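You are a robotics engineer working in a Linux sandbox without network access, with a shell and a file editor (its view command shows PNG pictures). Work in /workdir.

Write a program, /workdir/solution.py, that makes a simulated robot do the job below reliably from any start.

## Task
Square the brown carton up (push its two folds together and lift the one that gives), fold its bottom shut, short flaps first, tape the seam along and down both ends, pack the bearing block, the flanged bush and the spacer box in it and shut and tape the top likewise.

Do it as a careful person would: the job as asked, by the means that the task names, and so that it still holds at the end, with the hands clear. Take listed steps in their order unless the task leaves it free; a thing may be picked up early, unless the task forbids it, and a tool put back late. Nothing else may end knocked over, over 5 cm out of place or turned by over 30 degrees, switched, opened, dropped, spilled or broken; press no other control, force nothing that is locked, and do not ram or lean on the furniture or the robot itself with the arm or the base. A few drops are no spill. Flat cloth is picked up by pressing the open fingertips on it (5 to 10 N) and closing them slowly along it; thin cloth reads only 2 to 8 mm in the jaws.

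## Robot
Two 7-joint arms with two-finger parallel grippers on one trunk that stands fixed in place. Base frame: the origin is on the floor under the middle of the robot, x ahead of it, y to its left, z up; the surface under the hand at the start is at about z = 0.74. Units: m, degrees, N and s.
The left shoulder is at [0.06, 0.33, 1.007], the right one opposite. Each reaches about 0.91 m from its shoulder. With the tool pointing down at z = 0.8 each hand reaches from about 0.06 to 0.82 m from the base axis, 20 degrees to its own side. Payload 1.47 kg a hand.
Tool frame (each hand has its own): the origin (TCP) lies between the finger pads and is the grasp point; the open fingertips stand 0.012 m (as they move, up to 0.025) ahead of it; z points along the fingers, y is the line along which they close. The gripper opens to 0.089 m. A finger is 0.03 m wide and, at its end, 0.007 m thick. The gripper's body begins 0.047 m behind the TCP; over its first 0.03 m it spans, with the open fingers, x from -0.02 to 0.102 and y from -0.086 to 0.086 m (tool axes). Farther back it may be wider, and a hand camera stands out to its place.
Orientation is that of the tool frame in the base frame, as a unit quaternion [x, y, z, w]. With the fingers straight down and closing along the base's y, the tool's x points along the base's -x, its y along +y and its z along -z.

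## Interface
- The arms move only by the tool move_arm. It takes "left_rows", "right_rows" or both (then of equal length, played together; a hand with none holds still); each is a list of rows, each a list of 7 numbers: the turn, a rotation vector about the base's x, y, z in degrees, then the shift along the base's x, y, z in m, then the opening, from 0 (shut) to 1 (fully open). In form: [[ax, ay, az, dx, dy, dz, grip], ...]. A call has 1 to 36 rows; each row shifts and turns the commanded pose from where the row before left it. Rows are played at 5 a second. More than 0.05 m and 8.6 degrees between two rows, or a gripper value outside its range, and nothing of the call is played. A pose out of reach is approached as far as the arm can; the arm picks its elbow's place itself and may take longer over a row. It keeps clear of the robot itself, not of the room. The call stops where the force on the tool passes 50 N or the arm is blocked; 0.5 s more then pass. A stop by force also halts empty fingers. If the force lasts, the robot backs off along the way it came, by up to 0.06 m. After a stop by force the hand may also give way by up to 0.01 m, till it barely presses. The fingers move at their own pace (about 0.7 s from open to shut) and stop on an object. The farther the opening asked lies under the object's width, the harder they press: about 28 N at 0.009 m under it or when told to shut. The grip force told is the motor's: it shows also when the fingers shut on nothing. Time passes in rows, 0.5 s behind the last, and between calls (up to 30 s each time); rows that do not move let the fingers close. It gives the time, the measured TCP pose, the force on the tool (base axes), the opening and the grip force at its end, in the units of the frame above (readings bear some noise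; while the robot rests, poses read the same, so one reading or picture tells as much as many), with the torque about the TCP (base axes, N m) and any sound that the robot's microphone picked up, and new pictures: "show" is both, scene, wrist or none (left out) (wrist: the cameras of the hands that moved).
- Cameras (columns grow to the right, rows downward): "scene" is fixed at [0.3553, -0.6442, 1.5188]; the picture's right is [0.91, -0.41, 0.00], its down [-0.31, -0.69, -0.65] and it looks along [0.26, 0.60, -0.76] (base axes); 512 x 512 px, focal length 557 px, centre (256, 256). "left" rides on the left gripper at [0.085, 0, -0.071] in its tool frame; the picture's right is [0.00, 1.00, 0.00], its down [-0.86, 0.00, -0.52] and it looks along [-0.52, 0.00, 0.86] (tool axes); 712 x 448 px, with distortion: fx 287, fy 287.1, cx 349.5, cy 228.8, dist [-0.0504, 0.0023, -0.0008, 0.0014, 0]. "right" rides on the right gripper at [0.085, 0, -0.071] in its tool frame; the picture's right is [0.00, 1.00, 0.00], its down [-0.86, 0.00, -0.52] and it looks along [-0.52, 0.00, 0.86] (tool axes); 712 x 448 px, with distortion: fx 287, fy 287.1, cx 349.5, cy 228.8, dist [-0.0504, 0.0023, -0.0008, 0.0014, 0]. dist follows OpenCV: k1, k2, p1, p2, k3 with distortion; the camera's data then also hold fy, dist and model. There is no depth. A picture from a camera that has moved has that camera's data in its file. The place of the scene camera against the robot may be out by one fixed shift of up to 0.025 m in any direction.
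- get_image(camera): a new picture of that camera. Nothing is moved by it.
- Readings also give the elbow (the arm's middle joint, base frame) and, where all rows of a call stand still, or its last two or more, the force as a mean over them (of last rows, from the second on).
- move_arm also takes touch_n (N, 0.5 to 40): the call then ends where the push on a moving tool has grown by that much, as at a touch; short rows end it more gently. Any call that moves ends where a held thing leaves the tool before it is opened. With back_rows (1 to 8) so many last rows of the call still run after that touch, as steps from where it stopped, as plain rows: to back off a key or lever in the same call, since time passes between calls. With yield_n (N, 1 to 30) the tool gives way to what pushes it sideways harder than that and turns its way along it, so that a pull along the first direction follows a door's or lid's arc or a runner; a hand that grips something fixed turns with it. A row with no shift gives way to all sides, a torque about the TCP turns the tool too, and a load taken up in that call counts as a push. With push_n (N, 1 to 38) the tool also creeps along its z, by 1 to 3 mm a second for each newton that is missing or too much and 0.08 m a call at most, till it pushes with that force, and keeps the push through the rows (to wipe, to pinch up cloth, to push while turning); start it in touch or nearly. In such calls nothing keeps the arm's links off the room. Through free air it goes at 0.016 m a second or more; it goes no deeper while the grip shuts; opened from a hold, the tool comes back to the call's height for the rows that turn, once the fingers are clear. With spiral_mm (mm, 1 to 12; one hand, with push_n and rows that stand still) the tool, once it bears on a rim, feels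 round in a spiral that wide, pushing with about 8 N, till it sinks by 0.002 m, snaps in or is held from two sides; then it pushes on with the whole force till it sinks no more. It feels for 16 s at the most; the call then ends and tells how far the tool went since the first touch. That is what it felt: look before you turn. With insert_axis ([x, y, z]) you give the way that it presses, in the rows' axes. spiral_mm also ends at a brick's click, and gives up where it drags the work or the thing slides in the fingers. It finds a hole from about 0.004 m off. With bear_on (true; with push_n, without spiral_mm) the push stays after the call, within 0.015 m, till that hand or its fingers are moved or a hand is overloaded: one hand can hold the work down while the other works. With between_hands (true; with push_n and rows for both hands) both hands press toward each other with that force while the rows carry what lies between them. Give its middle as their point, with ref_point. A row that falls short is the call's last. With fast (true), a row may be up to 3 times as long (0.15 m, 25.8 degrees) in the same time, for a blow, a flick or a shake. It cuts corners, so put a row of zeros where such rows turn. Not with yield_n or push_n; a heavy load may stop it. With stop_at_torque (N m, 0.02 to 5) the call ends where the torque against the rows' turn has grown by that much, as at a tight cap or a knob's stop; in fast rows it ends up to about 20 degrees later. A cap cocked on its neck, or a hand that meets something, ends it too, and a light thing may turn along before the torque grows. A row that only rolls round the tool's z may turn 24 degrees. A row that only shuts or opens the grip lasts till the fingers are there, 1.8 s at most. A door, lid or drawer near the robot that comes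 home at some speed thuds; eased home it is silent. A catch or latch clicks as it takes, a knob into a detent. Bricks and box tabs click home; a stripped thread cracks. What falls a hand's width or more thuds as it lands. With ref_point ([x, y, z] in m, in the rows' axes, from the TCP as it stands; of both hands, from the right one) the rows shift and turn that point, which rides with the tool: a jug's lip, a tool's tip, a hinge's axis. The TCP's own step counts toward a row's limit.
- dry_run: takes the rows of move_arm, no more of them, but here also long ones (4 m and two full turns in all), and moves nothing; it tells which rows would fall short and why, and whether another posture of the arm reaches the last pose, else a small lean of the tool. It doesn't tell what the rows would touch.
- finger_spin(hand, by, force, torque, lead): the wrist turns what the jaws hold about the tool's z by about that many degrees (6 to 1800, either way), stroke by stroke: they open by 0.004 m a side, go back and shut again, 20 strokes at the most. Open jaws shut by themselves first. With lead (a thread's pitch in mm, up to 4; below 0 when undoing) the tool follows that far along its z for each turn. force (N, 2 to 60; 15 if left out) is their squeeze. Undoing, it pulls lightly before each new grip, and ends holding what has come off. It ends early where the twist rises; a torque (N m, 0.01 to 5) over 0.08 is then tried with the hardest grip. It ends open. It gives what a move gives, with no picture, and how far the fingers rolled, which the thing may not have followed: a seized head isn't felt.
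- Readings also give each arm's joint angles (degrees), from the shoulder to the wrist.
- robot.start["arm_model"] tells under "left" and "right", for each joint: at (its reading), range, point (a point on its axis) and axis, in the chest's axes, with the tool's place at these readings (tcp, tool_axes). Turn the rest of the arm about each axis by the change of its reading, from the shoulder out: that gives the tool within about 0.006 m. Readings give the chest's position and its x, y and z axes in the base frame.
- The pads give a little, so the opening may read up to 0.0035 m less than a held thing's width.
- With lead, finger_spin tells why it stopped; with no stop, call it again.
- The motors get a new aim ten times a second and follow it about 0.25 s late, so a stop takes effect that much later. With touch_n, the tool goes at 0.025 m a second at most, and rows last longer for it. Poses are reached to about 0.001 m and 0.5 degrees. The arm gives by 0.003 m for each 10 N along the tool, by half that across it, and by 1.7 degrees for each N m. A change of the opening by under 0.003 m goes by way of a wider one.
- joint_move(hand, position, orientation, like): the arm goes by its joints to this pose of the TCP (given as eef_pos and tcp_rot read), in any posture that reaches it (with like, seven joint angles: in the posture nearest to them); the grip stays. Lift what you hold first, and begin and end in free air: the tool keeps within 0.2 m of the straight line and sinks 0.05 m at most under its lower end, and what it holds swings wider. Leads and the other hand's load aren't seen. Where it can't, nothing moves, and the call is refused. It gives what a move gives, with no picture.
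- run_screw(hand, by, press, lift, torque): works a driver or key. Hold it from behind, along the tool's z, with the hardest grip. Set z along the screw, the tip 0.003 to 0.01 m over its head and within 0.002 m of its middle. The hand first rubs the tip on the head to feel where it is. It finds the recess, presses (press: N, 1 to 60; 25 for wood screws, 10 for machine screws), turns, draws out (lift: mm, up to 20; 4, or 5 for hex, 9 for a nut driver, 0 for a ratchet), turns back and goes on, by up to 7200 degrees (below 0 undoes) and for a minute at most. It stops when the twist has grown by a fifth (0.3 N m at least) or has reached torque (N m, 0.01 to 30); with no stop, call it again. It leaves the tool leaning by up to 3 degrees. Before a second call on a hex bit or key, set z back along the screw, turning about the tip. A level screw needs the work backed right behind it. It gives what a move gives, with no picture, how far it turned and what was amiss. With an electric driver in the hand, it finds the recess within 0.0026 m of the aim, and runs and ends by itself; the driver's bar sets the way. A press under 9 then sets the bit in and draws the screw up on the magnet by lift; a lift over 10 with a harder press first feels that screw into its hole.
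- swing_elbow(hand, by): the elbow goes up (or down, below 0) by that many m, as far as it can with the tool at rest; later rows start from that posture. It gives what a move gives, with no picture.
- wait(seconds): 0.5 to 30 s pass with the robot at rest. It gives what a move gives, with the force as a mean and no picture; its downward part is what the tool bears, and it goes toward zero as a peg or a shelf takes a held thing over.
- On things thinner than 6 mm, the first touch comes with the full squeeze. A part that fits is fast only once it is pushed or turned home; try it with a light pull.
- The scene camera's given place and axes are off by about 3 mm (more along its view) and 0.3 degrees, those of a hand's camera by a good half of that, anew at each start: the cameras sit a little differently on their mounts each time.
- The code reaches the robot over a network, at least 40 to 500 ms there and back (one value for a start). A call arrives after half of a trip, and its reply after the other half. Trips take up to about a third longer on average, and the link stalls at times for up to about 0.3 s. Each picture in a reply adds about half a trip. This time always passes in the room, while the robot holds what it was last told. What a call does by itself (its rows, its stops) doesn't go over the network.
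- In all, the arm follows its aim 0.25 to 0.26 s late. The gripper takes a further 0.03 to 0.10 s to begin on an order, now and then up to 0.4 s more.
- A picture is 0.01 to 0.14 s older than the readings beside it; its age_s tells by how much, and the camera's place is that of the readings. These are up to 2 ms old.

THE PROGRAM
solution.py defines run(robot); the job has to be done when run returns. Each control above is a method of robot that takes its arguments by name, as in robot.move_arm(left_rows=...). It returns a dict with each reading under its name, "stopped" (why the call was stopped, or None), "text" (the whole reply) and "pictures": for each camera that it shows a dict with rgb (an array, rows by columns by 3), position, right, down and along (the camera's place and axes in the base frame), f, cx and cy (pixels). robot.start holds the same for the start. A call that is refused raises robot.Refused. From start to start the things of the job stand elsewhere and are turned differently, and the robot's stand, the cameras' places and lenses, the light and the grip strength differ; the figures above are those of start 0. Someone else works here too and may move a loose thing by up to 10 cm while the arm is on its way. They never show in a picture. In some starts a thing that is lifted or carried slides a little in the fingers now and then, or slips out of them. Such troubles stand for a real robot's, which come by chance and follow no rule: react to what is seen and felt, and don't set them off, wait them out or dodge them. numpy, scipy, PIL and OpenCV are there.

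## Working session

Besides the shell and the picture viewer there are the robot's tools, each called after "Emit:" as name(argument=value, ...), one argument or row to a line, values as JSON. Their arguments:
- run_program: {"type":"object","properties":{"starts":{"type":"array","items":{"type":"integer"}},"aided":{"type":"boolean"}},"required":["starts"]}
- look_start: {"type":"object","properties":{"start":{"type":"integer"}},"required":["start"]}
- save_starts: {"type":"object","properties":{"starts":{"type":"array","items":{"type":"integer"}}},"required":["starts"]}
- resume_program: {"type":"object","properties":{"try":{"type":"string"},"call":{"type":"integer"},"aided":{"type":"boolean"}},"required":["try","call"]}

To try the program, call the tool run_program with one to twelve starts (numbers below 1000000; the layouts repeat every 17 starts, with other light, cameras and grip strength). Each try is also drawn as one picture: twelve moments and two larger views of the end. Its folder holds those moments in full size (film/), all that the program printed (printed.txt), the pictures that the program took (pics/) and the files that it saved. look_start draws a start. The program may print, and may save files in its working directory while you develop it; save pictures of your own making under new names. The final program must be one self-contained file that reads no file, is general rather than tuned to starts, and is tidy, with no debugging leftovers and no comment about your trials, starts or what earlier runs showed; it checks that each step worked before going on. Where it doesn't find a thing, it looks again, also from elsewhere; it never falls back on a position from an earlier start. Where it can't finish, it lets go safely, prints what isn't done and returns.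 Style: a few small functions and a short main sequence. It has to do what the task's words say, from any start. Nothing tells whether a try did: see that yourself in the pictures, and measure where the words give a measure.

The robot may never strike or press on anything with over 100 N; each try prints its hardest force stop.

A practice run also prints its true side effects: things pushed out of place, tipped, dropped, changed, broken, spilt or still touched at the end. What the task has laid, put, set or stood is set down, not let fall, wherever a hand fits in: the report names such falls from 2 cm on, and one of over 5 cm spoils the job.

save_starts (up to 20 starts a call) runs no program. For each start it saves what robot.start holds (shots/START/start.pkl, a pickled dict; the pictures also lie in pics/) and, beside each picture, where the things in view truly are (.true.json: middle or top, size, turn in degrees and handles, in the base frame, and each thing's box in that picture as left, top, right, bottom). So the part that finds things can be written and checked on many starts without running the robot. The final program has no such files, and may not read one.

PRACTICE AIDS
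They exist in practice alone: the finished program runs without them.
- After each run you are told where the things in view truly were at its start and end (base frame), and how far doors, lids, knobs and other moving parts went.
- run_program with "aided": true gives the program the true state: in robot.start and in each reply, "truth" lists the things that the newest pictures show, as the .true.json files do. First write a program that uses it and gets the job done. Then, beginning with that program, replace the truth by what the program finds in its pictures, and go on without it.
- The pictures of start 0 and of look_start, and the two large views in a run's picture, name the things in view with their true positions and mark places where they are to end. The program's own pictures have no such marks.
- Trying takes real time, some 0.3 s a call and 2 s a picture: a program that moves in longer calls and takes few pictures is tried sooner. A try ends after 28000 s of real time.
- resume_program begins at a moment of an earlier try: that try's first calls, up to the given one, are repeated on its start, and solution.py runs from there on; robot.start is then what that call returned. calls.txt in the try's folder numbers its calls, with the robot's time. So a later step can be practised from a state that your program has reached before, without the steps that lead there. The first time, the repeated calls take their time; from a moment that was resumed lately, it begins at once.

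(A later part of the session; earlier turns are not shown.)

View /workdir/v/a.png

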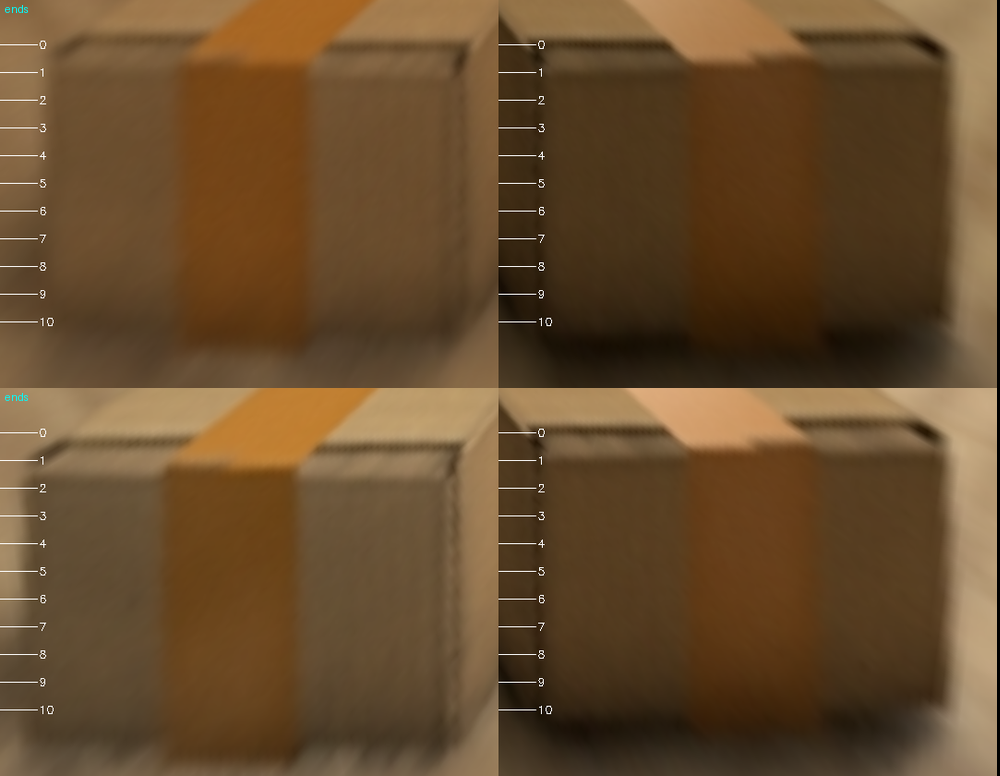

